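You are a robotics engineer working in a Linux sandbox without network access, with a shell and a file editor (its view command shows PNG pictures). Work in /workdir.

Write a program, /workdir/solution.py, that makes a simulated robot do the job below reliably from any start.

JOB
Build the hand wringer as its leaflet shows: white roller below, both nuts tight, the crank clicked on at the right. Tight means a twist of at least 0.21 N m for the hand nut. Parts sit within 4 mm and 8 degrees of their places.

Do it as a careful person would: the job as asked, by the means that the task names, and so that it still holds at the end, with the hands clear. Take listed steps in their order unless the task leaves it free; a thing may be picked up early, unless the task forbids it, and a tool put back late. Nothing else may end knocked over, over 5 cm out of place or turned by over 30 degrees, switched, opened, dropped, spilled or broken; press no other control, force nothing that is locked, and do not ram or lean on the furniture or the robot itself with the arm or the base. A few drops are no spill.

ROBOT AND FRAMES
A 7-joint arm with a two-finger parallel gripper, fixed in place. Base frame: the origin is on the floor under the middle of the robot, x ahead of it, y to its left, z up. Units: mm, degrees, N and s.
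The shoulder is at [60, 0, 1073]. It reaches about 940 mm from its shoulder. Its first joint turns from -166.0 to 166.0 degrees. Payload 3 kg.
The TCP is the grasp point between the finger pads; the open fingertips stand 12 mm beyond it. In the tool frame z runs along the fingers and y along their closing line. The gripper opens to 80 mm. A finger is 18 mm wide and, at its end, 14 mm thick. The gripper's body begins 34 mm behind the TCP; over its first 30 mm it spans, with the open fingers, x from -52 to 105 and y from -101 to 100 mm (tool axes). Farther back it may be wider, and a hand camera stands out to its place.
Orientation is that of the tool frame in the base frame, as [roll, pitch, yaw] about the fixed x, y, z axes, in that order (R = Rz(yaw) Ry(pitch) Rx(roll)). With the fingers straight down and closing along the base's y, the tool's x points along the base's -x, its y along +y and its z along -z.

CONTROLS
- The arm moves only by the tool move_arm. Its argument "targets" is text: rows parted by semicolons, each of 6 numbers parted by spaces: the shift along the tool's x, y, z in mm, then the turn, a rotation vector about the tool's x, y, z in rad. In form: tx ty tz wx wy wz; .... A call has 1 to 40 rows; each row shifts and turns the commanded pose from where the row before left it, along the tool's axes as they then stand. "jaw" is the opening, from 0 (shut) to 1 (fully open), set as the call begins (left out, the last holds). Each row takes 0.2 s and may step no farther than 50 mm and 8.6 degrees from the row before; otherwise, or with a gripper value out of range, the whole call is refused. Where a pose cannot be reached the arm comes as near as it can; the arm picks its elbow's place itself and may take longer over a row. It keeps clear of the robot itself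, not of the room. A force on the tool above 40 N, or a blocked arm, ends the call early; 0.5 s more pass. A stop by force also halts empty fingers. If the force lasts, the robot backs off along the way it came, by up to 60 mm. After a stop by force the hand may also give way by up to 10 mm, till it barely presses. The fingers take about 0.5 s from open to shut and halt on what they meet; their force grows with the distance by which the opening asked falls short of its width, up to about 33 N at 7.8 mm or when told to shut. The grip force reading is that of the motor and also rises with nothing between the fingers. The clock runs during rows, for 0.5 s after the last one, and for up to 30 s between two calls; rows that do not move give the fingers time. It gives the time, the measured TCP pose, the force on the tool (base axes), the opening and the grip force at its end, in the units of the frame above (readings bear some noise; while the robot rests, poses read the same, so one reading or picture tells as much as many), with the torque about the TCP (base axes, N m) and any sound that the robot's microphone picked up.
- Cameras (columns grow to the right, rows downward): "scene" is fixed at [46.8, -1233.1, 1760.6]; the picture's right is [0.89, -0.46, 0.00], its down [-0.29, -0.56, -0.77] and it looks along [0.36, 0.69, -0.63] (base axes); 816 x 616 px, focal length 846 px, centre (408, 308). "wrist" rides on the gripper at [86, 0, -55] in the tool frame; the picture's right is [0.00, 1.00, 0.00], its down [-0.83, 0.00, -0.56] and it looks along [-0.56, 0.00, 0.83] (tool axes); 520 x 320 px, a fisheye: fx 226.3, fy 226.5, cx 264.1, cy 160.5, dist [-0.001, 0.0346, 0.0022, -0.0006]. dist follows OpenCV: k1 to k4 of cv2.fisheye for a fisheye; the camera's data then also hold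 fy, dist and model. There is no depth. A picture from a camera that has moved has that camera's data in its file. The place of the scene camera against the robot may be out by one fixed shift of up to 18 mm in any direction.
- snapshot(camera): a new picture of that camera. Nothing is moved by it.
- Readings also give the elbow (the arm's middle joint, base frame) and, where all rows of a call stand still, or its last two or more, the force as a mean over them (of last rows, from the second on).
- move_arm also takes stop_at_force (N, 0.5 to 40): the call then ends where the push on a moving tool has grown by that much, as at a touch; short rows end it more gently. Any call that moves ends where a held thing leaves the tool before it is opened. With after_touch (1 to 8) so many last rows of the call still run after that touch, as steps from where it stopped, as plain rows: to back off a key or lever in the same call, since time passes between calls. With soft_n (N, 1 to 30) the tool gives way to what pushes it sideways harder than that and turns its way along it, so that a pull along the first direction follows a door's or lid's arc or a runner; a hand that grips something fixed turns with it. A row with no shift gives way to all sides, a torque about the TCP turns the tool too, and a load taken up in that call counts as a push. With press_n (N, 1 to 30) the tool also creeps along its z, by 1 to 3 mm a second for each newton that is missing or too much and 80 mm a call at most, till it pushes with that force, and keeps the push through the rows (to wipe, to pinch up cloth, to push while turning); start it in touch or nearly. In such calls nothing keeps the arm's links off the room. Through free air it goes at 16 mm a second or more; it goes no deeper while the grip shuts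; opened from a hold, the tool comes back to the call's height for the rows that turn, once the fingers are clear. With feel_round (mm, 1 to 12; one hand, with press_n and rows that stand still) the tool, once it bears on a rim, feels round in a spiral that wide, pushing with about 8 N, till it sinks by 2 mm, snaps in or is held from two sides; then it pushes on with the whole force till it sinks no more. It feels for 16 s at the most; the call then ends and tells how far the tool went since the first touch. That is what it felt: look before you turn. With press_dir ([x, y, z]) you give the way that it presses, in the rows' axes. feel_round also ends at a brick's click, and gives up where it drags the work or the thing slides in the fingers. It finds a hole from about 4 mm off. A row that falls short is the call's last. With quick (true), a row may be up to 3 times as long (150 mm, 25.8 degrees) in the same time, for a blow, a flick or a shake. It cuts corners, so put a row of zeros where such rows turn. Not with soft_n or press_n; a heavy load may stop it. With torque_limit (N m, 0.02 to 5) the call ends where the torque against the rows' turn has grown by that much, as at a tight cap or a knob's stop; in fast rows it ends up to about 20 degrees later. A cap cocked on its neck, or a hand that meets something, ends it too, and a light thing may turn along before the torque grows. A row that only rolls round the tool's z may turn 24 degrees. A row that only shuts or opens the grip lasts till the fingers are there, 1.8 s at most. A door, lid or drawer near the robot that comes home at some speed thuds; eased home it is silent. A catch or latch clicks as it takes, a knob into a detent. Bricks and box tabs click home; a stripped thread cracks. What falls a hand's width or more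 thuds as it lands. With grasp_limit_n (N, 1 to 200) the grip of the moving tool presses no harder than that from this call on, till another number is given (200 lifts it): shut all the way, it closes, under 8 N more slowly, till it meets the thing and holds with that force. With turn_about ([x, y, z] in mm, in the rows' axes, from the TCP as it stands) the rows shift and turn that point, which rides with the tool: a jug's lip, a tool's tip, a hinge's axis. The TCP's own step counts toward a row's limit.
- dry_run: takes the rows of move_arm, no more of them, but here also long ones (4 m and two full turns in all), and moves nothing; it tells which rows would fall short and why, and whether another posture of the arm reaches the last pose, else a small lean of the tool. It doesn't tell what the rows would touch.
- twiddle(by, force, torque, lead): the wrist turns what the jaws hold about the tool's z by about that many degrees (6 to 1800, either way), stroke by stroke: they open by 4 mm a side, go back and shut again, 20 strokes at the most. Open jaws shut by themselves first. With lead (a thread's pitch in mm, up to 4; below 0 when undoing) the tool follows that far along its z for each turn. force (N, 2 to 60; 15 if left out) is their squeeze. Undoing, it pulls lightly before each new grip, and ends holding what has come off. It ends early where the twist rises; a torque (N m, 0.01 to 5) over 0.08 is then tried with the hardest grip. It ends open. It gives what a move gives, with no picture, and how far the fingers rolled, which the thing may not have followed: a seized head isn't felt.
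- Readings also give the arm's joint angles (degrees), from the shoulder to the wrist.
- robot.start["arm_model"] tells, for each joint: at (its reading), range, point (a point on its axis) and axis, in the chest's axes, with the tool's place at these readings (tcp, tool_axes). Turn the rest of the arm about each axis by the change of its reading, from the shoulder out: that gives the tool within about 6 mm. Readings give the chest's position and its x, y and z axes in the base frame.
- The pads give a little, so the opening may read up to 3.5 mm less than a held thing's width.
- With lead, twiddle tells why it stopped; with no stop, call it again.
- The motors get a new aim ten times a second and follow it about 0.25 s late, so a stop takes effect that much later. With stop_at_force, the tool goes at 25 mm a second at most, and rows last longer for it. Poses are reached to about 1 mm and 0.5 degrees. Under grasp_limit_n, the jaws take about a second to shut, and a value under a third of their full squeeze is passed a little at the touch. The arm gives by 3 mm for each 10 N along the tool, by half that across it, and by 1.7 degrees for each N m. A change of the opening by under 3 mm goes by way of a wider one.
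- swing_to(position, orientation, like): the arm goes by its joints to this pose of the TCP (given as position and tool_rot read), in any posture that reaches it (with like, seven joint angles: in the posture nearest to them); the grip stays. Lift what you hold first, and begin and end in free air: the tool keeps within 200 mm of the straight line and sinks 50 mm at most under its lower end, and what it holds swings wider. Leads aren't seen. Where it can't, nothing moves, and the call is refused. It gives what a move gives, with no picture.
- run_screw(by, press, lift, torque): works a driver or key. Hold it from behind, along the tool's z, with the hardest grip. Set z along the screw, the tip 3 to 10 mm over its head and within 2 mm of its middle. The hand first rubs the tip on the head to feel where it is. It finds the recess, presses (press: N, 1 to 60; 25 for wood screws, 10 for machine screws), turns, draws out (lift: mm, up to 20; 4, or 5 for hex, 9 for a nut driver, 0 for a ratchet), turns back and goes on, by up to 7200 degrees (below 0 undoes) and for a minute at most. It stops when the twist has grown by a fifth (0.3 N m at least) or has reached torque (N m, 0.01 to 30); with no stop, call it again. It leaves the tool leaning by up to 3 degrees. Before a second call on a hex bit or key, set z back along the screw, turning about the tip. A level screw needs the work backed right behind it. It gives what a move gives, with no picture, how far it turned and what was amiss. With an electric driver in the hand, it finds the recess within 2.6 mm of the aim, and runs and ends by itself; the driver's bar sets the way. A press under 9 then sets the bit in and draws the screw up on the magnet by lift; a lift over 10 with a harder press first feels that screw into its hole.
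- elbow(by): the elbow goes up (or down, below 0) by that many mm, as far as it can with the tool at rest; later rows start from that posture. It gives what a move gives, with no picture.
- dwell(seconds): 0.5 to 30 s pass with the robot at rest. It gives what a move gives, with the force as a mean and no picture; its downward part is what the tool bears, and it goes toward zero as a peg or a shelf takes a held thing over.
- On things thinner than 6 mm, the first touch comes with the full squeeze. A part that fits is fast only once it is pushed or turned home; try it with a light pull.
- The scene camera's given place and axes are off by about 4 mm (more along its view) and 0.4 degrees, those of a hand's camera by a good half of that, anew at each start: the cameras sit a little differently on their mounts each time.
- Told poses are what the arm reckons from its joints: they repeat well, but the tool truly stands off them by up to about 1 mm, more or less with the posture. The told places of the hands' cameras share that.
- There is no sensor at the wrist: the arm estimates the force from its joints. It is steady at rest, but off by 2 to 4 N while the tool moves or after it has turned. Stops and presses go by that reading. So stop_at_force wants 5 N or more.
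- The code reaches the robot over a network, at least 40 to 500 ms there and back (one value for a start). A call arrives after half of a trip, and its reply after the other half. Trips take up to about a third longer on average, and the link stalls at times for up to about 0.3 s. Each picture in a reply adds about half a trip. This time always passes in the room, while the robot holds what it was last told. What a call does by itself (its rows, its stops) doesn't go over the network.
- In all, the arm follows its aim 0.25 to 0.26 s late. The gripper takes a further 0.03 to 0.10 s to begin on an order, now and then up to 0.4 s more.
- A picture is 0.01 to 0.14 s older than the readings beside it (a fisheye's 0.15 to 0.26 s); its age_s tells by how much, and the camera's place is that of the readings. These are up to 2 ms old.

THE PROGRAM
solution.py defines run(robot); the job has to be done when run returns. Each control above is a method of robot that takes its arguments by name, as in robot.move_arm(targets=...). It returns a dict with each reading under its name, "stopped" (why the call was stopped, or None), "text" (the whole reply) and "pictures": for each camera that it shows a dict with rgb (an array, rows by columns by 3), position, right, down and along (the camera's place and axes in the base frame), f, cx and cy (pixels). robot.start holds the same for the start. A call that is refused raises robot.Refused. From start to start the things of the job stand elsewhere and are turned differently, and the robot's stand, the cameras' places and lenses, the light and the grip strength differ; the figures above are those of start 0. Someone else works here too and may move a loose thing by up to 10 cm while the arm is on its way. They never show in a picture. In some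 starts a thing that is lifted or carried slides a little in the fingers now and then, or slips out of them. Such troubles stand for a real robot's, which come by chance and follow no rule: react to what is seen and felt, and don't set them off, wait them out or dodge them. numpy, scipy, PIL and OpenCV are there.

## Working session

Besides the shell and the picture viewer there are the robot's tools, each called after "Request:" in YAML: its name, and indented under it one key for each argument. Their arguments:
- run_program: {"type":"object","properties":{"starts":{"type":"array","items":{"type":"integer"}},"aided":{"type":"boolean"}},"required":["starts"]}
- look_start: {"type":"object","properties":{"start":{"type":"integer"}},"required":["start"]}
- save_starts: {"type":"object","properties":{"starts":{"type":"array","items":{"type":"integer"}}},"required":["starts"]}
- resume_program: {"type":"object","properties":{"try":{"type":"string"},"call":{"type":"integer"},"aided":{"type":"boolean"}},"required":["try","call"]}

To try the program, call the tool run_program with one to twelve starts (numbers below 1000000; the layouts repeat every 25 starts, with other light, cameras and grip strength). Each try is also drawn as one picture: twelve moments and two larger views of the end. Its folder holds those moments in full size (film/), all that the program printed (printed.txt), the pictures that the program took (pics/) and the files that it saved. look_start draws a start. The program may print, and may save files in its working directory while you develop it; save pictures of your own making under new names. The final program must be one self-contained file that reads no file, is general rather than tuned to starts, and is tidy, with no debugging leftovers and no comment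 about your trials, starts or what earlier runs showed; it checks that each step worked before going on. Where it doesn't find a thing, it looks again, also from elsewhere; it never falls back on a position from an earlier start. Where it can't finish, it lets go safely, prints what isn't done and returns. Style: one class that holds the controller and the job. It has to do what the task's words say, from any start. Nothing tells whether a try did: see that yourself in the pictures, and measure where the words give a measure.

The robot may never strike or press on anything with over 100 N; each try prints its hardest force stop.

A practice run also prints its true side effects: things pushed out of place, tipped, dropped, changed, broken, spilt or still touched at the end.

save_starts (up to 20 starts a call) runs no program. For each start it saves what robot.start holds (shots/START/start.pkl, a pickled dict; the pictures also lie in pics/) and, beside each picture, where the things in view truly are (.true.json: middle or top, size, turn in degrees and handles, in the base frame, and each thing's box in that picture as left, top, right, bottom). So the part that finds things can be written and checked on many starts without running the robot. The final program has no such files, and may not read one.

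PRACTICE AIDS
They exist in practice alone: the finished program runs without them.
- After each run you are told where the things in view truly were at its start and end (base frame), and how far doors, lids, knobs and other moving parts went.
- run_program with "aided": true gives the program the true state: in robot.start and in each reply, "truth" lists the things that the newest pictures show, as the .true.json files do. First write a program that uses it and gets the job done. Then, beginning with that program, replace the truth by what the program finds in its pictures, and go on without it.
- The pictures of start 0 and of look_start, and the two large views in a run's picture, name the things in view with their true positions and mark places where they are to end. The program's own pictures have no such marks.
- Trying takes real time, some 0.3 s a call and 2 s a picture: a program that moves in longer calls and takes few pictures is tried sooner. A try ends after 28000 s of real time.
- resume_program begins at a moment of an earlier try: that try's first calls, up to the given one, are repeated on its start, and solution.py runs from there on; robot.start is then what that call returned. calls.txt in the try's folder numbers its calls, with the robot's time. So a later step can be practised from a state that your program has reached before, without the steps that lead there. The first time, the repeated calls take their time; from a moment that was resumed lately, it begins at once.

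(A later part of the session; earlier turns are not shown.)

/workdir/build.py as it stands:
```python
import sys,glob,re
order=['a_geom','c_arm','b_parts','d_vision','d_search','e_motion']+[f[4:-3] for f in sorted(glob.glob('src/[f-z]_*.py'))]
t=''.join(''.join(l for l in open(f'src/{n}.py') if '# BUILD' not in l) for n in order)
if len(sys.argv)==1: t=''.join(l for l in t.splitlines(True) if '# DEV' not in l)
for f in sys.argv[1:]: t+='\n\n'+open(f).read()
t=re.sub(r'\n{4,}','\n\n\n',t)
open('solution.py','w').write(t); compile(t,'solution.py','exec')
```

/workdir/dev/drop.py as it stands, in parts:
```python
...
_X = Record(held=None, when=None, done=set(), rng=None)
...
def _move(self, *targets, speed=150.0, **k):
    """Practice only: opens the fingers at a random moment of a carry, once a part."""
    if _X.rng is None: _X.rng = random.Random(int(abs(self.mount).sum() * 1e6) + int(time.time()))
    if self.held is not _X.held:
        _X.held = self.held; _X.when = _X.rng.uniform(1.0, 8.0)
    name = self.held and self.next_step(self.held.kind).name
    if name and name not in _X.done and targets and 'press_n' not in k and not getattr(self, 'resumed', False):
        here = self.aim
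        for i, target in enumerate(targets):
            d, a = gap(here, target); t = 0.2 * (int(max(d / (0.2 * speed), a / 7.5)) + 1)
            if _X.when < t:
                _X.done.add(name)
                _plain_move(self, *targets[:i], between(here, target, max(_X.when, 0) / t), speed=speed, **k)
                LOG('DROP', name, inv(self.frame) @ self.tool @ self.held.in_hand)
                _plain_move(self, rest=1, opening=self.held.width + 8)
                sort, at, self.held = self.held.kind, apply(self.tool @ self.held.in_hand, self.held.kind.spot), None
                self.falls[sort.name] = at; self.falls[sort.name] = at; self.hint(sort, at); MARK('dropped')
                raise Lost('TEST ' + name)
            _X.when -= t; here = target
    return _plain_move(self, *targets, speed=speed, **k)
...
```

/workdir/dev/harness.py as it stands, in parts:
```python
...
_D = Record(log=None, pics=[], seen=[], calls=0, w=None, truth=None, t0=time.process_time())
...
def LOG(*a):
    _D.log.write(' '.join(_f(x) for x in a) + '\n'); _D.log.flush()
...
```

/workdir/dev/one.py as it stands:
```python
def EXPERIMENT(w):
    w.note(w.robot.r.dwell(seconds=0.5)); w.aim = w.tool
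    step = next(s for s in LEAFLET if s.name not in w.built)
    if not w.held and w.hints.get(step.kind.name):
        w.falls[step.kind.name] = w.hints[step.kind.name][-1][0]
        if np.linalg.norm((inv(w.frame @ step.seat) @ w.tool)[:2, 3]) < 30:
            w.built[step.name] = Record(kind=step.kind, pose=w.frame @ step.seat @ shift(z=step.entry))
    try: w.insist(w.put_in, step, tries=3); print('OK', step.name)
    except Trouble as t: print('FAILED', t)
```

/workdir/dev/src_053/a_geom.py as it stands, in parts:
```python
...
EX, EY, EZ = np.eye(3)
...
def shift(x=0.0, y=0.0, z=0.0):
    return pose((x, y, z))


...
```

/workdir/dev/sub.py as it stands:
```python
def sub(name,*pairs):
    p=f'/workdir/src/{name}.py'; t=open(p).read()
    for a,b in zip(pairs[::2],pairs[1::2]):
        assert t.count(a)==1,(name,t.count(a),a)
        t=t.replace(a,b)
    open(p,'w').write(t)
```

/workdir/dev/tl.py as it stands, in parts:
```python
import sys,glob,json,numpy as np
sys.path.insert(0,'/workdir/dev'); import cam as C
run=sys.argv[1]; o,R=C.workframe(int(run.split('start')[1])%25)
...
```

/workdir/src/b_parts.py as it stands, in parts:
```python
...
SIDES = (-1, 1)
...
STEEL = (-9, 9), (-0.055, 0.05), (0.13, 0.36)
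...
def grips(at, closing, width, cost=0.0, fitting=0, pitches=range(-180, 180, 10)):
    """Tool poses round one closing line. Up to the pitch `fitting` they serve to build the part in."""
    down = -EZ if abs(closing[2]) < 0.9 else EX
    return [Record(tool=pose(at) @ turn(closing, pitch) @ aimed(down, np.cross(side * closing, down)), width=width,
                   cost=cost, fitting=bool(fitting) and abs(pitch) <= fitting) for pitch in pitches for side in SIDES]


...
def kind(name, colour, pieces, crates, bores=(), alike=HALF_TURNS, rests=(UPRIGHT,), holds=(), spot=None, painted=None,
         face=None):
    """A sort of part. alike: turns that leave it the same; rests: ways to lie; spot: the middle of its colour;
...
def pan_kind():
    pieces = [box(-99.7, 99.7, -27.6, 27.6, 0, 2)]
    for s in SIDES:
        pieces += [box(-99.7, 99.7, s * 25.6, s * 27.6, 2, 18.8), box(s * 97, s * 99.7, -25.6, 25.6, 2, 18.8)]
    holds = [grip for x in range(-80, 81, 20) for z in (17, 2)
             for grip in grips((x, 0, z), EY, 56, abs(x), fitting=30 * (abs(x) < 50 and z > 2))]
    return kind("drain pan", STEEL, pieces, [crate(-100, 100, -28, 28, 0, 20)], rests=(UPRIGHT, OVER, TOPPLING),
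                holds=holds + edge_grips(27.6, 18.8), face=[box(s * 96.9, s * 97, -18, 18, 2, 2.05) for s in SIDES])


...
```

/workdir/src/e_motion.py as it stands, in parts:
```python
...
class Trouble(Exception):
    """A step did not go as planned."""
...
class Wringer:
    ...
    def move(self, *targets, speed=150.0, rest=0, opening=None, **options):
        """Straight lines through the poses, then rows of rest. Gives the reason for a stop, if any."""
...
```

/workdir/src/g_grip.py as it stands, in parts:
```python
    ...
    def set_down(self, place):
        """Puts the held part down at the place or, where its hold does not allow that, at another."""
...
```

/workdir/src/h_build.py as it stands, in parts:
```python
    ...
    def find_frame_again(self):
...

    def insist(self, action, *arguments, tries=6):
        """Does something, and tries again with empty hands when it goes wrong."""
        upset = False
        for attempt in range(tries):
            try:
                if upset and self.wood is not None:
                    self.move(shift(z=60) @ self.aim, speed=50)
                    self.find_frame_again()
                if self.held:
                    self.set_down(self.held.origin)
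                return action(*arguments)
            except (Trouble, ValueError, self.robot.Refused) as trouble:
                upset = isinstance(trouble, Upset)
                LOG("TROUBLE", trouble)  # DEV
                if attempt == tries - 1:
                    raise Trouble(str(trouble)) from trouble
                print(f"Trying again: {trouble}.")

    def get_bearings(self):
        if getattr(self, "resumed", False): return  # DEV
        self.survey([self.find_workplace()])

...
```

Request:
resume_program:
  try: "054_start523"
  call: 985
  aided: true

```text
start 523: the program ran to its end; ended at 2227 s after 104 calls; force stops 0; side effects: wr crank was dropped, not set down; wr beam was dropped, not set down; wr pan was dropped, not set down; wr drive was dropped, not set down; picture: runs/057_start523/film.png
truly, at the start (base frame, mm): drain pan middle [310.0, 692.0, 752.0], turned -45.0 degrees; bearing block middle [151.0, 696.0, 762.0], turned -155.0 degrees; bearing block middle [36.0, 678.0, 750.0], turned -84.0 degrees; bearing block middle [144.0, 766.0, 750.0], turned 39.0 degrees; bearing block middle [245.0, 549.0, 762.0], turned -26.0 degrees; pressure pad middle [369.0, 761.0, 743.0], turned -81.0 degrees; buffer middle [301.0, 538.0, 752.0], turned -66.0 degrees; pressure pad middle [272.0, 623.0, 755.0], turned -167.0 degrees; buffer middle [179.0, 613.0, 752.0], turned -6.0 degrees; drive roller middle [422.0, 361.0, 765.0], turned 45.0 degrees; top roller middle [360.0, 317.0, 765.0], turned 45.0 degrees; top beam middle [711.0, 64.0, 749.0], turned -118.0 degrees; hand nut middle [656.0, 341.0, 750.0], turned -123.0 degrees; hand nut middle [765.0, 291.0, 750.0], turned -47.0 degrees; crank middle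 [641.0, 213.0, 771.0], turned 24.0 degrees; wringer board middle [445.0, 402.0, 747.0], turned -45.0 degrees
truly, at the end (base frame, mm): drain pan middle [504.0, 462.0, 766.0], turned 135.0 degrees; bearing block middle [593.0, 373.0, 807.0], turned 135.0 degrees; bearing block middle [415.0, 550.0, 848.0], turned -45.0 degrees; bearing block middle [593.0, 374.0, 848.0], turned -45.0 degrees; bearing block middle [416.0, 550.0, 807.0], turned -45.0 degrees; pressure pad middle [416.0, 550.0, 881.0], turned 135.0 degrees; pressure pad middle [593.0, 373.0, 881.0], turned 135.0 degrees; buffer middle [593.0, 374.0, 890.0], turned 6.0 degrees; drive roller middle [512.0, 454.0, 820.0], turned -135.0 degrees; top roller middle [503.0, 462.0, 861.0], turned 45.0 degrees; top beam middle [503.0, 462.0, 908.0], turned -45.0 degrees; hand nut middle [401.0, 536.0, 923.0], turned 177.0 degrees; hand nut middle [607.0, 388.0, 923.0], turned -99.0 degrees; crank middle [632.0, 335.0, 793.0], turned 46.0 degrees; wringer frame middle [504.0, 462.0, 835.0], turned -45.0 degrees; wringer leaflet middle [720.0, 535.0, 863.0], turned -42.0 degrees
solution.py:2128: UserWarning: Gimbal lock detected. Setting third angle to zero since it is not possible to uniquely determine all angles.
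  _D.log.write(' '.join(_f(x) for x in a) + '\n'); _D.log.flush()
OK crank
```

```bash
cd /workdir; python - <<'E'
import sys; sys.path.insert(0,'/workdir/dev')
from sub import sub
sub('b_parts','''    return kind("drain pan", STEEL,''','''    holds += [grip for s in SIDES for across, wall, cost in ((EY, 26.6, 70), (EX, 98.3, 100))
              for grip in grips(s * wall * across + 17 * EZ, across, 3, cost, pitches=range(-30, 31, 15))]
    return kind("drain pan", STEEL,''')
s=open('src/h_build.py').read()
a=s.index('    def insist('); b=s.index('    def get_bearings(')
s=s[:a]+'''    def insist(self, action, *arguments, tries=8):
        """Does something, and tries again with empty hands when it goes wrong, unless it keeps going wrong the same way."""
        upset, troubles = False, []
        while True:
            try:
                if upset and self.wood is not None:
                    self.move(shift(z=60) @ self.aim, speed=50)
                    self.find_frame_again()
                if self.held:
                    self.set_down(self.held.origin)
                return action(*arguments)
            except (Trouble, ValueError, self.robot.Refused) as trouble:
                upset = isinstance(trouble, Upset)
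                troubles.append(str(trouble))
                LOG("TROUBLE", trouble)  # DEV
                if len(troubles) == tries or troubles.count(str(trouble)) == 4 and not isinstance(trouble, Lost):
                    raise Trouble(str(trouble)) from trouble
                print(f"Trying again: {trouble}.")

'''+s[b:]
open('src/h_build.py','w').write(s)
E
python build.py dev/harness.py dev/one.py; echo /workdir/runs/054_start520/state_55.pkl > resume.txt
```

```text
(no output)
```

Request:
resume_program:
  try: "054_start520"
  call: 55
  aided: true

```text
start 520: the program ran to its end; ended at 265 s after 74 calls; force stops 0; side effects: none; picture: runs/058_start520/film.png
truly, at the start (base frame, mm): drain pan middle [750.0, 178.0, 752.0], turned -133.0 degrees; bearing block middle [453.0, 137.0, 762.0], turned -165.0 degrees; bearing block middle [520.0, 24.0, 762.0], turned -17.0 degrees; bearing block middle [591.0, 52.0, 762.0], turned 0.0 degrees; bearing block middle [564.0, 292.0, 750.0], turned 75.0 degrees; pressure pad middle [542.0, 129.0, 755.0], turned -86.0 degrees; buffer middle [499.0, 283.0, 740.0], turned 0.0 degrees; pressure pad middle [446.0, 77.0, 755.0], turned 62.0 degrees; buffer middle [562.0, 218.0, 752.0], turned 88.0 degrees; drive roller middle [554.0, -193.0, 765.0], turned 0.0 degrees; top roller middle [479.0, -180.0, 765.0], turned 0.0 degrees; top beam middle [580.0, -645.0, 747.0], turned -124.0 degrees; hand nut middle [733.0, -369.0, 750.0], turned 166.0 degrees; hand nut middle [739.0, -475.0, 750.0], turned 99.0 degrees; crank middle [571.0, -472.0, 771.0], turned -22.0 degrees; wringer board middle [599.0, -180.0, 747.0], turned -90.0 degrees
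truly, at the end (base frame, mm): drain pan middle [683.0, -180.0, 766.0], turned -89.0 degrees; bearing block middle [453.0, 137.0, 762.0], turned -165.0 degrees; bearing block middle [520.0, 24.0, 762.0], turned -17.0 degrees; bearing block middle [591.0, 52.0, 762.0], turned 0.0 degrees; bearing block middle [564.0, 292.0, 750.0], turned 75.0 degrees; pressure pad middle [542.0, 129.0, 755.0], turned -86.0 degrees; buffer middle [499.0, 283.0, 740.0], turned 0.0 degrees; pressure pad middle [446.0, 77.0, 755.0], turned 62.0 degrees; buffer middle [562.0, 218.0, 752.0], turned 88.0 degrees; drive roller middle [554.0, -193.0, 765.0], turned 0.0 degrees; top roller middle [479.0, -180.0, 765.0], turned 0.0 degrees; top beam middle [580.0, -645.0, 747.0], turned -124.0 degrees; hand nut middle [733.0, -369.0, 750.0], turned 166.0 degrees; crank middle [572.0, -472.0, 771.0], turned -22.0 degrees; wringer frame middle [683.0, -180.0, 835.0], turned -89.0 degrees; wringer board middle [599.0, -180.0, 747.0], turned -90.0 degrees
solution.py:931: RuntimeWarning: invalid value encountered in divide
  return edges / np.sqrt(length) * np.minimum(0.3 + colour, 1)
OK drain pan
```

```bash
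cd /workdir; sed -i 's|return edges / np.sqrt(length) \*|return edges / np.sqrt(length + 1) *|' src/d_search.py; ./lh 058_start520 . 150 | grep -E '#|plan|lift|jaw=0.00|drag|turn over' | head -30; echo ----; ./lh 054_start505 . 170 | grep -B7 -A2 -E 'TROUBLE (the arm|there is|a pose)' | grep -v collect | head -60
```

```text
 #0 found drain pan [-0.79 -82.1 -0.97 -0.08 0.00 -0.08] score 0.37 pics [0, 1]
 #1 kept drain pan [-0.82 -81.9 -0.97 -0.08 0.01 -0.04] score 0.35 pics [2, 3]
 #2 fresh drain pan [0.27 -80.1 3.29 0.05 0.03 0.01] score 0.39 pics [2, 3]
plan None
 #3 kept drain pan [0.42 -80.0 2.86 0.16 0.04 0.02] score 0.34 pics [2, 3, 4]
plan 108.58 grip [-0.00 26.6 22.0 -180.0 0.00 -180.0] skew [0.00 0.00 0.00] open 21 direct False change 0.43 0.11
   c77 t172 move_ jaw=0.00 [0.76 -51.5 29.6] F [0.10 2.70 8.50] w 2.60 g 39.60  
lift [-9.44 3.46 3.50 9.95] [16.9 13.6 -25.8 -4.67 -22.0 -29.4 -22.0 -4.71 -11.5]
 #4 held drain pan [-0.23 -79.9 52.5 0.27 0.52 -0.13] score 0.34 pics [5]
 #5 held drain pan [-318.0 -2.99 40.2 -0.08 -0.21 0.14] score 0.37 pics [6]
 #6 found drain pan [-317.6 -3.15 -0.39 -0.85 0.11 0.29] score 0.46 pics [8, 7]
 #7 kept drain pan [-318.0 -3.11 -0.33 -1.49 -0.30 0.24] score 0.43 pics [9, 10]
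plan 5.35 grip [0.00 0.00 17.0 -180.0 0.00 -180.0] skew [0.00 0.00 0.00] open 74 direct True change 0.60 0.76
   c108 t220 move_ jaw=0.00 [-318.1 -2.77 16.7] F [-0.10 0.30 -0.90] w 55.60 g 38.80  
lift [30.0 30.0 30.0 30.0] [30.0 30.0 30.0 30.0 30.0 29.3 30.0 30.0 30.0]
 #8 held drain pan [-318.5 -2.53 44.7 -1.34 -0.16 0.06] score 0.41 pics [11]
 #9 held drain pan [-0.20 -0.50 30.7 0.13 -0.01 -0.07] score 0.40 pics [12]
 #10 frame frame [0.06 0.11 -0.02 0.00 -0.00 -0.02] score 0.31 L525 pics [12]
 #11 held drain pan [-0.48 0.32 13.5 -1.27 0.03 -0.30] score 0.41 pics [13]
 #12 frame frame [-0.03 -1.48 -0.01 -0.00 0.00 0.05] score 0.33 L663 pics [14]
 #13 built drain pan [-0.33 -0.08 13.0 0.32 -0.61 0.59] score 0.34 pics [14]
----
   c66 t157 move_  [-139.5 -113.3 215.1] F [1.50 -0.80 0.90] w 79.80  
   face [0.70 0.88]
   face [0.95 0.90]
 #17 found drain pan [-134.3 -104.3 64.5 0.59 42.6 -97.3] score 0.29 pics [17, 16]
   c69 t172 move_  [-147.4 -106.2 199.6] F [0.30 -0.50 2.60] w 79.80  
   c72 t175 move_ jaw=0.93 [-147.4 -106.2 199.7] F [-0.50 -0.90 2.20] w 73.80  
TROUBLE a pose is out of reach
   c73 t177 move_ jaw=1.00 [-147.4 -106.2 199.7] F [0.10 -1.40 2.40] w 79.80  
   c74 t179 move_  [-147.4 -106.2 199.7] F [0.20 -1.10 2.40] w 79.80  
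--
   c78 t184 move_  [-147.4 -107.0 400.2] F [-1.10 0.50 -0.90] w 73.80  
   c79 t189 move_  [-187.1 -179.1 487.3] F [0.60 -0.10 -1.40] w 73.80  
   POSTURE from [72.4 -11.2 7.05 120.7 -11.3 72.0 -81.9] wanted [32.3 -41.3 31.1 129.7 29.5 78.0 16.5] got [60.5 -34.7 11.9 131.1 13.7 71.5 30.0] 0.09 0.25 None
   c81 t195 move_  [-151.9 -149.3 411.7] F [-1.90 -0.10 -4.00] w 73.80 {'out of reach, approached as far as the arm can': "row 19 (row 19: the arm would meet the robot's 
   POSTURE from [32.3 -41.3 31.1 129.7 29.5 78.0 16.5] wanted [-7.73 -71.5 55.2 138.7 70.3 84.0 115.0] got [16.3 -48.1 46.4 140.4 48.7 62.5 118.7] 16.55 9.93 None
   c81 swing_to REFUSED it found no way there; nothing moved
   c82 t196 move_  [-152.0 -149.4 411.8] F [-2.00 0.20 -3.40] w 73.80 {'out of reach, approached as far as the arm can': "row 1 (row 1: the arm would meet the robot's bod
TROUBLE the arm did not get there (None)
   c83 t197 move_  [-152.0 -149.6 414.4] F [-1.20 -1.30 -3.90] w 73.80 {'out of reach, approached as far as the arm can': "row 1 (row 1: the arm would meet the robot's bo
   c84 t201 move_  [-99.0 -133.0 448.8] F [-0.30 -0.10 -3.80] w 73.80  
```

```bash
cd /workdir; python - <<'E'
s=open('dev/drop.py').read()
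s=s.replace("    name = self.held and","""    if 'stop_at_force' in k and self.held: _X.when = np.inf
    if len(self.built) != getattr(_X, 'n', -1) and len(self.built) > getattr(_X, 'n', -1): _X.n, _X.since = len(self.built), _D.calls
    if _D.calls - _X.since > 330: raise SystemError('no progress')
    name = self.held and""")
open('dev/drop.py','w').write(s)
E
python build.py dev/harness.py dev/drop.py; rm -rf dev/src_059; cp -r src dev/src_059
```

```text
(no output)
```

Request:
run_program:
  starts: [526,528,531,534,536,538,541,546]
  aided: true

```text
start 526: the program ran to its end; ended at 1550 s after 681 calls; force stops 0; side effects: none; picture: runs/059_start526/film.png
truly, at the start (base frame, mm): drain pan middle [379.0, 571.0, 751.0], turned -128.0 degrees; bearing block middle [13.0, 486.0, 750.0], turned 89.0 degrees; bearing block middle [76.0, 416.0, 762.0], turned -4.0 degrees; bearing block middle [206.0, 602.0, 762.0], turned -38.0 degrees; bearing block middle [118.0, 487.0, 762.0], turned -59.0 degrees; pressure pad middle [81.0, 567.0, 743.0], turned -95.0 degrees; buffer middle [52.0, 517.0, 740.0], turned 148.0 degrees; pressure pad middle [143.0, 309.0, 750.0], turned 146.0 degrees; buffer middle [184.0, 389.0, 752.0], turned 57.0 degrees; drive roller middle [422.0, 220.0, 765.0], turned 45.0 degrees; top roller middle [360.0, 176.0, 765.0], turned 45.0 degrees; top beam middle [782.0, 30.0, 749.0], turned -153.0 degrees; hand nut middle [701.0, 210.0, 750.0], turned -68.0 degrees; hand nut middle [680.0, 96.0, 750.0], turned -85.0 degrees; crank middle [582.0, 15.0, 771.0], turned -103.0 degrees
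truly, at the end (base frame, mm): drain pan middle [505.0, 322.0, 766.0], turned -45.0 degrees; bearing block middle [593.0, 232.0, 848.0], turned -45.0 degrees; bearing block middle [417.0, 409.0, 848.0], turned -45.0 degrees; bearing block middle [417.0, 410.0, 807.0], turned -45.0 degrees; bearing block middle [593.0, 233.0, 807.0], turned -45.0 degrees; pressure pad middle [338.0, 339.0, 752.0], turned 60.0 degrees; buffer middle [52.0, 517.0, 740.0], turned 148.0 degrees; pressure pad middle [416.0, 409.0, 881.0], turned 135.0 degrees; buffer middle [184.0, 389.0, 752.0], turned 57.0 degrees; drive roller middle [513.0, 312.0, 820.0], turned 45.0 degrees; top roller middle [506.0, 320.0, 861.0], turned 45.0 degrees; top beam middle [782.0, 30.0, 749.0], turned -153.0 degrees; hand nut middle [701.0, 210.0, 750.0], turned -68.0 degrees; hand nut middle [680.0, 96.0, 750.0], turned -85.0 degrees; crank middle [582.0, 15.0, 771.0], turned -103.0 degrees; wringer frame middle [505.0, 321.0, 835.0], turned -45.0 degrees
Trying again: TEST drain pan.
Trying again: TEST right lower block.
Trying again: TEST left upper block.
Trying again: TEST right upper block.
Trying again: TEST left pressure pad.
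Trying again: TEST right pressure pad.
CRASH 
    stopped = self.move(*forward(self.arm, start + np.outer(shares, stop - start))[0], speed=245)
  File "solution.py", line 2195, in _move
    if _D.calls - _X.since > 330: raise SystemError('no progress')
                                  ^^^^^^^^^^^^^^^^^^^^^^^^^^^^^^^^
SystemError: no progress

start 528: the program ran to its end; ended at 713 s after 382 calls; force stops 0; side effects: none; picture: runs/059_start528/film.png
truly, at the start (base frame, mm): drain pan middle [611.0, 452.0, 752.0], turned 88.0 degrees; bearing block middle [462.0, 409.0, 762.0], turned -20.0 degrees; bearing block middle [532.0, 416.0, 762.0], turned 9.0 degrees; bearing block middle [357.0, 511.0, 762.0], turned -157.0 degrees; bearing block middle [354.0, 573.0, 762.0], turned -172.0 degrees; pressure pad middle [433.0, 477.0, 755.0], turned 104.0 degrees; buffer middle [369.0, 376.0, 752.0], turned 43.0 degrees; pressure pad middle [483.0, 655.0, 743.0], turned -19.0 degrees; buffer middle [404.0, 524.0, 752.0], turned -49.0 degrees; drive roller middle [454.0, 157.0, 765.0], turned 0.0 degrees; top roller middle [379.0, 170.0, 765.0], turned 0.0 degrees; top beam middle [498.0, -308.0, 737.0], turned 1.0 degrees; hand nut middle [584.0, -44.0, 750.0], turned -166.0 degrees; hand nut middle [637.0, -204.0, 750.0], turned 115.0 degrees; crank middle [533.0, -98.0, 771.0], turned -78.0 degrees
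truly, at the end (base frame, mm): drain pan middle [585.0, 170.0, 766.0], turned 90.0 degrees; bearing block middle [584.0, 295.0, 807.0], turned -90.0 degrees; bearing block middle [584.0, 45.0, 807.0], turned 90.0 degrees; bearing block middle [584.0, 295.0, 848.0], turned -90.0 degrees; bearing block middle [584.0, 45.0, 848.0], turned -90.0 degrees; pressure pad middle [414.0, 461.0, 755.0], turned 125.0 degrees; buffer middle [369.0, 376.0, 752.0], turned 43.0 degrees; pressure pad middle [483.0, 655.0, 743.0], turned -19.0 degrees; buffer middle [404.0, 524.0, 752.0], turned -49.0 degrees; drive roller middle [584.0, 156.0, 820.0], turned 0.0 degrees; top roller middle [488.0, 171.0, 762.0], turned 176.0 degrees; top beam middle [498.0, -308.0, 737.0], turned 1.0 degrees; hand nut middle [584.0, -44.0, 750.0], turned -166.0 degrees; hand nut middle [637.0, -204.0, 750.0], turned 115.0 degrees; crank middle [533.0, -98.0, 771.0], turned -78.0 degrees; wringer frame middle [584.0, 170.0, 835.0], turned -90.0 degrees
Trying again: TEST drain pan.
Trying again: TEST right lower block.
Trying again: TEST right upper block.
Trying again: TEST blue roller.
Trying again: the blue roller cannot be got at where it lies.
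Trying again: the blue roller cannot be got at where it lies.
Trying again: the blue roller cannot be got at where it lies.
Stopped: the blue roller cannot be got at where it lies. Not done: blue roller, left pressure pad, right pressure pad, left buffer, right buffer, top beam, left hand nut, right hand nut, crank.

start 531: the program ran to its end; ended at 1977 s after 1014 calls; force stops 0; side effects: wr beam was dropped, not set down; wr idler was dropped, not set down; wr pan was dropped, not set down; picture: runs/059_start531/film.png
truly, at the start (base frame, mm): drain pan middle [613.0, -649.0, 752.0], turned 50.0 degrees; bearing block middle [550.0, -500.0, 762.0], turned 34.0 degrees; bearing block middle [605.0, -420.0, 762.0], turned -106.0 degrees; bearing block middle [548.0, -313.0, 756.0], turned 11.0 degrees; bearing block middle [547.0, -407.0, 762.0], turned 117.0 degrees; pressure pad middle [674.0, -451.0, 755.0], turned -168.0 degrees; buffer middle [468.0, -308.0, 740.0], turned 13.0 degrees; pressure pad middle [608.0, -318.0, 749.0], turned -180.0 degrees; buffer middle [474.0, -521.0, 752.0], turned 55.0 degrees; drive roller middle [257.0, -454.0, 765.0], turned -90.0 degrees; top roller middle [270.0, -379.0, 765.0], turned -90.0 degrees; top beam middle [-148.0, -476.0, 749.0], turned -68.0 degrees; hand nut middle [91.0, -574.0, 750.0], turned -85.0 degrees; hand nut middle [22.0, -552.0, 750.0], turned 128.0 degrees; crank middle [16.0, -406.0, 771.0], turned -95.0 degrees
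truly, at the end (base frame, mm): drain pan middle [270.0, -583.0, 766.0], turned 0.0 degrees; bearing block middle [145.0, -584.0, 848.0], turned -180.0 degrees; bearing block middle [145.0, -584.0, 807.0], turned -180.0 degrees; bearing block middle [395.0, -583.0, 848.0], turned 0.0 degrees; bearing block middle [395.0, -584.0, 807.0], turned -180.0 degrees; pressure pad middle [395.0, -584.0, 881.0], turned -180.0 degrees; buffer middle [145.0, -583.0, 890.0], turned 96.0 degrees; pressure pad middle [145.0, -584.0, 881.0], turned -180.0 degrees; drive roller middle [259.0, -584.0, 820.0], turned -90.0 degrees; top roller middle [269.0, -584.0, 861.0], turned -90.0 degrees; top beam middle [270.0, -583.0, 908.0], turned 180.0 degrees; hand nut middle [395.0, -563.0, 923.0], turned -171.0 degrees; hand nut middle [145.0, -604.0, 923.0], turned 113.0 degrees; crank middle [90.0, -584.0, 793.0], turned -87.0 degrees; wringer frame middle [270.0, -584.0, 835.0], turned -180.0 degrees; wringer board middle [270.0, -499.0, 747.0], turned 180.0 degrees
Trying again: TEST drain pan.
Trying again: TEST left lower block.
Trying again: the bearing block slipped out of the fingers.
Trying again: TEST right upper block.
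Trying again: TEST right pressure pad.
Trying again: TEST right buffer.
Trying again: TEST top beam.
Trying again: the crank is not seen in its place.
The wringer is built.

start 534: the program ran to its end; ended at 2547 s after 1234 calls; force stops 2, the hardest at 40 N; side effects: wr idler was dropped, not set down; wr pan was dropped, not set down; wr drive was dropped, not set down; picture: runs/059_start534/film.png
truly, at the start (base frame, mm): drain pan middle [763.0, -28.0, 752.0], turned -135.0 degrees; bearing block middle [651.0, 83.0, 762.0], turned 128.0 degrees; bearing block middle [590.0, 31.0, 762.0], turned 142.0 degrees; bearing block middle [750.0, 58.0, 762.0], turned -152.0 degrees; bearing block middle [619.0, 200.0, 762.0], turned -104.0 degrees; pressure pad middle [831.0, 120.0, 750.0], turned 152.0 degrees; buffer middle [454.0, 91.0, 740.0], turned -142.0 degrees; pressure pad middle [869.0, -25.0, 748.0], turned 173.0 degrees; buffer middle [746.0, 166.0, 752.0], turned -161.0 degrees; drive roller middle [432.0, -139.0, 765.0], turned -45.0 degrees; top roller middle [388.0, -77.0, 765.0], turned -45.0 degrees; top beam middle [224.0, -439.0, 749.0], turned -47.0 degrees; hand nut middle [403.0, -349.0, 750.0], turned -155.0 degrees; hand nut middle [358.0, -465.0, 750.0], turned -50.0 degrees; crank middle [276.0, -302.0, 771.0], turned -164.0 degrees; wringer frame middle [533.0, -222.0, 835.0], turned -135.0 degrees
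truly, at the end (base frame, mm): drain pan middle [532.0, -220.0, 766.0], turned 44.0 degrees; bearing block middle [441.0, -308.0, 807.0], turned 44.0 degrees; bearing block middle [621.0, -134.0, 807.0], turned -136.0 degrees; bearing block middle [621.0, -133.0, 848.0], turned -136.0 degrees; bearing block middle [442.0, -308.0, 848.0], turned -136.0 degrees; pressure pad middle [621.0, -134.0, 881.0], turned -136.0 degrees; drive roller middle [522.0, -230.0, 820.0], turned -46.0 degrees; top roller middle [532.0, -221.0, 861.0], turned -46.0 degrees; top beam middle [532.0, -221.0, 908.0], turned 44.0 degrees; hand nut middle [300.0, -440.0, 759.0], turned -137.0 degrees; hand nut middle [606.0, -119.0, 923.0], turned -82.0 degrees; crank middle [272.0, -307.0, 771.0], turned -165.0 degrees; wringer leaflet middle [634.0, -430.0, 863.0], turned -130.0 degrees; dryer ball middle [121.0, -702.0, 756.0], turned 139.0 degrees; wringer frame middle [531.0, -221.0, 835.0], turned -136.0 degrees; wringer board middle [473.0, -162.0, 747.0], turned -135.0 degrees
Trying again: TEST drain pan.
Trying again: the drain pan does not go in.
Trying again: TEST right lower block.
Trying again: TEST left upper block.
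Trying again: TEST right upper block.
Trying again: TEST blue roller.
Trying again: TEST left pressure pad.
Trying again: TEST right pressure pad.
Trying again: TEST left buffer.
Trying again: TEST left hand nut.
Trying again: TEST right hand nut.
solution.py:2131: UserWarning: Gimbal lock detected. Setting third angle to zero since it is not possible to uniquely determine all angles.
  _D.log.write(' '.join(_f(x) for x in a) + '\n'); _D.log.flush()
CRASH n close_in
    self.move(rest=1, opening=plan.opening)
    ~~~~~~~~~^^^^^^^^^^^^^^^^^^^^^^^^^^^^^^
  File "solution.py", line 2195, in _move
    if _D.calls - _X.since > 330: raise SystemError('no progress')
                                  ^^^^^^^^^^^^^^^^^^^^^^^^^^^^^^^^
SystemError: no progress

start 536: the program ran to its end; ended at 1373 s after 764 calls; force stops 0; side effects: none; picture: runs/059_start536/film.png
truly, at the start (base frame, mm): drain pan middle [606.0, 513.0, 752.0], turned -26.0 degrees; bearing block middle [479.0, 702.0, 750.0], turned -153.0 degrees; bearing block middle [289.0, 616.0, 762.0], turned 128.0 degrees; bearing block middle [444.0, 553.0, 762.0], turned 65.0 degrees; bearing block middle [366.0, 652.0, 762.0], turned -22.0 degrees; pressure pad middle [321.0, 495.0, 755.0], turned -150.0 degrees; buffer middle [431.0, 499.0, 752.0], turned -175.0 degrees; pressure pad middle [388.0, 437.0, 755.0], turned -115.0 degrees; buffer middle [262.0, 477.0, 740.0], turned -165.0 degrees; drive roller middle [404.0, 207.0, 765.0], turned 0.0 degrees; top roller middle [329.0, 220.0, 765.0], turned 0.0 degrees; top beam middle [543.0, -203.0, 749.0], turned -169.0 degrees; hand nut middle [526.0, 37.0, 750.0], turned 0.0 degrees; hand nut middle [589.0, -91.0, 750.0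], turned 15.0 degrees; crank middle [434.0, -30.0, 771.0], turned -177.0 degrees; wringer frame middle [534.0, 220.0, 835.0], turned -90.0 degrees
truly, at the end (base frame, mm): drain pan middle [534.0, 220.0, 766.0], turned -90.0 degrees; bearing block middle [534.0, 95.0, 848.0], turned 90.0 degrees; bearing block middle [534.0, 345.0, 848.0], turned 90.0 degrees; bearing block middle [534.0, 345.0, 807.0], turned -90.0 degrees; bearing block middle [534.0, 95.0, 807.0], turned -90.0 degrees; pressure pad middle [534.0, 95.0, 881.0], turned -90.0 degrees; buffer middle [535.0, 345.0, 890.0], turned -177.0 degrees; pressure pad middle [534.0, 345.0, 881.0], turned -90.0 degrees; buffer middle [534.0, 95.0, 890.0], turned -18.0 degrees; drive roller middle [534.0, 206.0, 820.0], turned 0.0 degrees; top roller middle [535.0, 220.0, 861.0], turned -180.0 degrees; top beam middle [447.0, 193.0, 757.0], turned -90.0 degrees; hand nut middle [531.0, -101.0, 750.0], turned 37.0 degrees; hand nut middle [589.0, -91.0, 750.0], turned 15.0 degrees; crank middle [434.0, -30.0, 771.0], turned -177.0 degrees; wringer frame middle [534.0, 220.0, 835.0], turned -90.0 degrees
Trying again: the left lower block is not seen in its place.
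Trying again: the bearing block slipped out of the fingers.
Trying again: TEST right lower block.
Trying again: the white roller slipped out of the fingers.
Trying again: the right upper block is not seen in its place.
Trying again: the blue roller slipped out of the fingers.
Trying again: TEST right buffer.
Trying again: the right buffer sits badly in the fingers.
Trying again: TEST top beam.
Trying again: the top beam cannot be got at where it lies.
Trying again: the top beam cannot be got at where it lies.
Trying again: the top beam cannot be got at where it lies.
Stopped: the top beam cannot be got at where it lies. Not done: top beam, left hand nut, right hand nut, crank.

start 538: the program ran to its end; ended at 1858 s after 843 calls; force stops 0; side effects: none; picture: runs/059_start538/film.png
truly, at the start (base frame, mm): drain pan middle [361.0, 637.0, 752.0], turned 46.0 degrees; bearing block middle [381.0, 395.0, 762.0], turned 94.0 degrees; bearing block middle [334.0, 508.0, 762.0], turned 149.0 degrees; bearing block middle [223.0, 412.0, 762.0], turned 51.0 degrees; bearing block middle [130.0, 496.0, 762.0], turned 37.0 degrees; pressure pad middle [152.0, 373.0, 750.0], turned -30.0 degrees; buffer middle [467.0, 590.0, 740.0], turned 169.0 degrees; pressure pad middle [290.0, 290.0, 755.0], turned 167.0 degrees; buffer middle [328.0, 379.0, 752.0], turned -49.0 degrees; drive roller middle [493.0, 220.0, 765.0], turned 45.0 degrees; top roller middle [431.0, 176.0, 765.0], turned 45.0 degrees; top beam middle [843.0, -73.0, 746.0], turned -115.0 degrees; hand nut middle [703.0, 112.0, 750.0], turned -156.0 degrees; hand nut middle [789.0, 148.0, 750.0], turned 122.0 degrees; crank middle [680.0, 4.0, 771.0], turned 106.0 degrees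; wringer board middle [515.0, 261.0, 747.0], turned -45.0 degrees
truly, at the end (base frame, mm): drain pan middle [576.0, 321.0, 766.0], turned -44.0 degrees; bearing block middle [487.0, 410.0, 807.0], turned 135.0 degrees; bearing block middle [664.0, 233.0, 807.0], turned 135.0 degrees; bearing block middle [663.0, 233.0, 848.0], turned 135.0 degrees; bearing block middle [487.0, 410.0, 848.0], turned -45.0 degrees; pressure pad middle [664.0, 233.0, 881.0], turned -45.0 degrees; buffer middle [664.0, 233.0, 890.0], turned -143.0 degrees; pressure pad middle [487.0, 410.0, 881.0], turned 135.0 degrees; drive roller middle [584.0, 313.0, 820.0], turned 45.0 degrees; top roller middle [575.0, 321.0, 861.0], turned 45.0 degrees; top beam middle [576.0, 321.0, 908.0], turned -45.0 degrees; hand nut middle [473.0, 395.0, 923.0], turned -170.0 degrees; hand nut middle [679.0, 247.0, 923.0], turned 84.0 degrees; crank middle [702.0, 192.0, 793.0], turned -135.0 degrees; wringer frame middle [576.0, 321.0, 835.0], turned -45.0 degrees; wringer board middle [516.0, 261.0, 747.0], turned -45.0 degrees
Trying again: TEST drain pan.
Trying again: TEST left lower block.
Trying again: TEST left upper block.
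Trying again: TEST right upper block.
Trying again: the pressure pad slipped out of the fingers.
Trying again: TEST right buffer.
Trying again: TEST left hand nut.
Trying again: the crank is not seen in its place.
The wringer is built.

start 541: the program ran to its end; ended at 1804 s after 945 calls; force stops 0; side effects: none; picture: runs/059_start541/film.png
truly, at the start (base frame, mm): drain pan middle [291.0, 694.0, 752.0], turned -36.0 degrees; bearing block middle [477.0, 636.0, 742.0], turned 53.0 degrees; bearing block middle [361.0, 462.0, 762.0], turned 60.0 degrees; bearing block middle [289.0, 427.0, 762.0], turned -141.0 degrees; bearing block middle [88.0, 561.0, 750.0], turned 117.0 degrees; pressure pad middle [153.0, 508.0, 755.0], turned -143.0 degrees; buffer middle [411.0, 708.0, 740.0], turned 52.0 degrees; pressure pad middle [228.0, 612.0, 755.0], turned 71.0 degrees; buffer middle [235.0, 353.0, 740.0], turned 32.0 degrees; drive roller middle [493.0, 291.0, 765.0], turned 45.0 degrees; top roller middle [431.0, 247.0, 765.0], turned 45.0 degrees; top beam middle [797.0, 6.0, 749.0], turned -112.0 degrees; hand nut middle [715.0, 153.0, 750.0], turned 153.0 degrees; hand nut middle [827.0, 217.0, 750.0], turned -66.0 degrees; crank middle [645.0, 45.0, 771.0], turned 79.0 degrees
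truly, at the end (base frame, mm): drain pan middle [575.0, 392.0, 766.0], turned -46.0 degrees; bearing block middle [664.0, 303.0, 849.0], turned -45.0 degrees; bearing block middle [664.0, 302.0, 807.0], turned -45.0 degrees; pressure pad middle [664.0, 303.0, 882.0], turned 135.0 degrees; buffer middle [664.0, 303.0, 891.0], turned 63.0 degrees; drive roller middle [585.0, 380.0, 820.0], turned 45.0 degrees; top roller middle [575.0, 391.0, 861.0], turned 43.0 degrees; top beam middle [576.0, 391.0, 908.0], turned -45.0 degrees; hand nut middle [678.0, 317.0, 923.0], turned -110.0 degrees; crank middle [704.0, 261.0, 793.0], turned 78.0 degrees; wringer frame middle [575.0, 391.0, 835.0], turned -45.0 degrees; wringer leaflet middle [770.0, 492.0, 863.0], turned -48.0 degrees; wringer board middle [515.0, 332.0, 747.0], turned -45.0 degrees
Trying again: TEST drain pan.
Trying again: TEST left lower block.
Trying again: TEST right lower block.
solution.py:2131: UserWarning: Gimbal lock detected. Setting third angle to zero since it is not possible to uniquely determine all angles.
  _D.log.write(' '.join(_f(x) for x in a) + '\n'); _D.log.flush()
Trying again: TEST right upper block.
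Trying again: the blue roller is not seen in its place.
Trying again: TEST left pressure pad.
Trying again: TEST right pressure pad.
Trying again: the crank is not seen in its place.
The wringer is built.

start 546: the program ran to its end; ended at 2212 s after 1161 calls; force stops 0; side effects: wr nut1 is still touched; picture: runs/059_start546/film.png
truly, at the start (base frame, mm): drain pan middle [381.0, 622.0, 752.0], turned -45.0 degrees; bearing block middle [238.0, 653.0, 762.0], turned 144.0 degrees; bearing block middle [257.0, 385.0, 762.0], turned 91.0 degrees; bearing block middle [238.0, 542.0, 762.0], turned 66.0 degrees; bearing block middle [412.0, 511.0, 762.0], turned 45.0 degrees; pressure pad middle [180.0, 638.0, 743.0], turned -42.0 degrees; buffer middle [113.0, 584.0, 740.0], turned 112.0 degrees; pressure pad middle [432.0, 673.0, 748.0], turned -175.0 degrees; buffer middle [320.0, 452.0, 752.0], turned 101.0 degrees; drive roller middle [493.0, 291.0, 765.0], turned 45.0 degrees; top roller middle [431.0, 247.0, 765.0], turned 45.0 degrees; top beam middle [792.0, -41.0, 748.0], turned -44.0 degrees; hand nut middle [769.0, 255.0, 750.0], turned 50.0 degrees; hand nut middle [804.0, 168.0, 750.0], turned 46.0 degrees; crank middle [719.0, 184.0, 771.0], turned -52.0 degrees
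truly, at the end (base frame, mm): drain pan middle [576.0, 395.0, 769.0], turned -45.0 degrees; bearing block middle [666.0, 305.0, 848.0], turned 136.0 degrees; bearing block middle [667.0, 305.0, 807.0], turned 135.0 degrees; bearing block middle [489.0, 481.0, 848.0], turned 135.0 degrees; bearing block middle [488.0, 481.0, 807.0], turned -45.0 degrees; pressure pad middle [666.0, 305.0, 881.0], turned -44.0 degrees; buffer middle [666.0, 305.0, 890.0], turned -152.0 degrees; pressure pad middle [489.0, 481.0, 881.0], turned 135.0 degrees; drive roller middle [588.0, 383.0, 820.0], turned 45.0 degrees; top roller middle [578.0, 392.0, 861.0], turned 46.0 degrees; top beam middle [578.0, 392.0, 908.0], turned -45.0 degrees; hand nut middle [474.0, 466.0, 923.0], turned 13.0 degrees; hand nut middle [678.0, 317.0, 961.0], turned -24.0 degrees; crank middle [694.0, 162.0, 753.0], turned -52.0 degrees; wringer frame middle [578.0, 393.0, 835.0], turned -45.0 degrees; wringer leaflet middle [763.0, 544.0, 863.0], turned -42.0 degrees
Trying again: TEST left lower block.
Trying again: TEST right upper block.
Trying again: the blue roller is not seen in its place.
Trying again: TEST right pressure pad.
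Trying again: the buffer slipped out of the fingers.
Trying again: TEST right buffer.
Trying again: TEST top beam.
Trying again: the hand nut cannot be got at where it lies.
Trying again: the hand nut cannot be got at where it lies.
Trying again: the right hand nut is not seen in its place.
Trying again: the fingers met something on their way to the hand nut.
Trying again: the fingers met something on their way to the hand nut.
Trying again: the fingers met something on their way to the hand nut.
Trying again: the hand nut slipped out of the fingers.
CRASH and self.move(target, speed=100):
                                    ~~~~~~~~~^^^^^^^^^^^^^^^^^^^
  File "solution.py", line 2195, in _move
    if _D.calls - _X.since > 330: raise SystemError('no progress')
                                  ^^^^^^^^^^^^^^^^^^^^^^^^^^^^^^^^
SystemError: no progress
```

```bash
cd /workdir && ls runs | tail -12 && wc -l src/*.py && for s in 531 538 541; do echo == $s; ./lh 059_start$s 'crank|DROP' 170 | tail -22; done
```

```text
055_start515
056_start523
057_start523
058_start520
059_start526
059_start528
059_start531
059_start534
059_start536
059_start538
059_start541
059_start546
   161 src/a_geom.py
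   191 src/b_parts.py
   132 src/c_arm.py
   333 src/d_search.py
   207 src/d_vision.py
   242 src/e_motion.py
   184 src/f_find.py
   404 src/g_grip.py
   269 src/h_build.py
  2123 total
== 531
== MARK crank call 895 cpu 202
 #157 kept crank [252.1 -206.2 -0.12 0.01 0.01 86.6] score 0.42 pics [151, 152]
 #158 held crank [254.4 -212.1 42.0 -0.14 -0.04 86.6] score 0.57 pics [153]
DROP crank [196.9 -6.55 100.2 -95.1 59.2 -132.0]
 #160 built crank [159.2 0.16 77.2 90.2 60.2 90.1] score 0.03 pics [154]
 #162 built crank [164.1 0.07 77.9 -90.0 6.11 -90.1] score 0.03 pics [154, 155]
 #164 built crank [152.8 -0.12 77.0 90.0 29.7 90.2] score 0.04 pics [154, 155, 156]
TROUBLE the crank is not seen in its place
collect crank 1 [0.13]
collect crank 1 [0.43 0.17 0.14 0.18 0.09]
 #165 found crank [218.7 26.8 10.6 -86.0 3.50 -127.8] score 0.43 pics [158, 157]
 #166 kept crank [218.6 27.0 9.47 -85.9 3.47 -128.1] score 0.37 pics [159, 160]
 #167 fresh crank [218.5 27.2 9.03 -86.0 3.49 -127.9] score 0.41 pics [159, 160]
 #168 held crank [222.3 23.4 53.6 -86.9 3.40 -127.8] score 0.41 pics [161]
 #169 held crank [321.2 -4.79 39.7 -0.09 -0.28 -60.0] score 0.51 pics [162]
collect crank 1 [0.43 0.10]
 #170 found crank [322.3 -3.57 -0.21 0.01 -0.01 -60.0] score 0.43 pics [163]
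 #171 kept crank [322.0 -3.21 -0.21 -0.03 -0.00 -60.3] score 0.51 pics [164, 165]
 #172 held crank [319.5 1.14 43.2 -0.01 -0.83 -60.3] score 0.69 pics [166]
 #173 held crank [180.6 -0.17 78.4 178.0 87.3 178.0] score 0.44 pics [167]
 #176 built crank [153.2 -0.06 77.0 71.5 89.6 71.5] score 0.43 pics [168]
  truth crank [180.2 -0.46 49.8] 90 -87.00 [755.0, 831.0]
== 538
DROP blue roller [0.24 0.31 229.4 -0.01 -0.21 0.01]
DROP right buffer [33.1 -75.9 212.4 2.79 0.73 -137.2]
DROP left hand nut [146.6 -85.6 217.1 -1.06 -0.30 48.2]
== MARK crank call 772 cpu 152
 #146 kept crank [322.2 -163.7 0.26 -0.05 0.00 150.9] score 0.39 pics [133, 134]
 #147 held crank [328.4 -167.5 42.3 0.13 -1.23 150.9] score 0.66 pics [135]
DROP crank [189.6 0.03 91.1 -89.7 88.1 -91.4]
 #149 built crank [159.0 0.15 77.5 -90.0 54.7 -90.0] score 0.06 pics [136]
  truth crank [213.7 -2.74 37.5] 88 -47.00 [741.0, 819.0]
 #151 built crank [152.7 0.82 78.1 89.2 -60.1 90.9] score 0.06 pics [136, 137]
  truth crank [214.3 -2.75 37.4] 88 -47.00 [741.0, 819.0]
 #153 built crank [153.1 0.59 78.3 89.7 -59.5 90.3] score 0.05 pics [136, 137, 138]
  truth crank [214.4 -2.69 37.3] 88 -47.00 [741.0, 819.0]
TROUBLE the crank is not seen in its place
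collect crank 1 [0.20]
collect crank 1 [0.12 0.18 0.26 0.18 0.12 0.17 0.27]
 #154 found crank [184.5 -1.69 66.2 -27.2 87.7 -27.3] score 0.27 pics [139, 140]
 #155 kept crank [184.8 -1.31 64.3 -7.55 87.8 -9.14] score 0.36 pics [141, 142]
 #156 held crank [189.5 -1.30 107.1 -2.02 87.9 -3.75] score 0.50 pics [143]
 #157 held crank [179.7 0.02 77.8 102.8 89.6 102.6] score 0.39 pics [144]
 #160 built crank [152.6 -0.09 78.0 -91.1 86.2 -91.1] score 0.41 pics [145]
  truth crank [181.9 -2.01 50.2] 90 -135.00 [754.0, 832.0]
== 541
DROP left pressure pad [-402.1 -86.1 172.3 0.19 0.17 115.6]
DROP right pressure pad [-366.3 -204.0 166.0 -0.16 0.03 79.4]
DROP right buffer [125.1 0.34 196.4 0.02 0.04 0.13]
== MARK crank call 871 cpu 182
 #162 kept crank [309.8 -219.6 -0.58 -0.02 -0.01 123.6] score 0.44 pics [149, 150]
 #163 held crank [313.5 -224.7 42.3 0.18 -1.09 123.4] score 0.58 pics [151]
DROP crank [188.6 0.37 89.6 -76.0 89.1 -76.9]
 #165 built crank [159.1 -0.07 77.5 -90.1 42.0 -90.1] score 0.04 pics [152]
  truth crank [214.7 -0.22 38.3] 88 -46.00 [741.0, 819.0]
 #167 built crank [153.1 0.09 77.8 90.1 40.9 89.9] score 0.06 pics [152, 153]
  truth crank [214.3 -0.25 38.3] 88 -46.00 [741.0, 819.0]
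 #169 built crank [153.4 -0.03 77.9 90.0 40.9 89.8] score 0.06 pics [152, 153, 154]
  truth crank [214.6 -0.28 38.2] 88 -46.00 [741.0, 819.0]
TROUBLE the crank is not seen in its place
collect crank 1 [0.15]
collect crank 1 [0.09 0.17 0.00 0.26]
 #170 found crank [183.4 -0.97 64.5 -12.9 87.7 -13.9] score 0.26 pics [155, 156]
 #171 kept crank [183.9 -0.23 63.6 0.40 88.0 -0.60] score 0.33 pics [157, 158]
 #172 held crank [188.5 -0.11 107.0 3.02 87.4 1.91] score 0.49 pics [159]
 #173 held crank [180.1 -0.13 77.1 47.8 89.8 47.8] score 0.32 pics [160]
 #176 built crank [154.4 -0.41 77.2 55.2 89.8 55.0] score 0.36 pics [161]
  truth crank [184.2 -0.16 51.2] 90 78.00 [755.0, 831.0]
```

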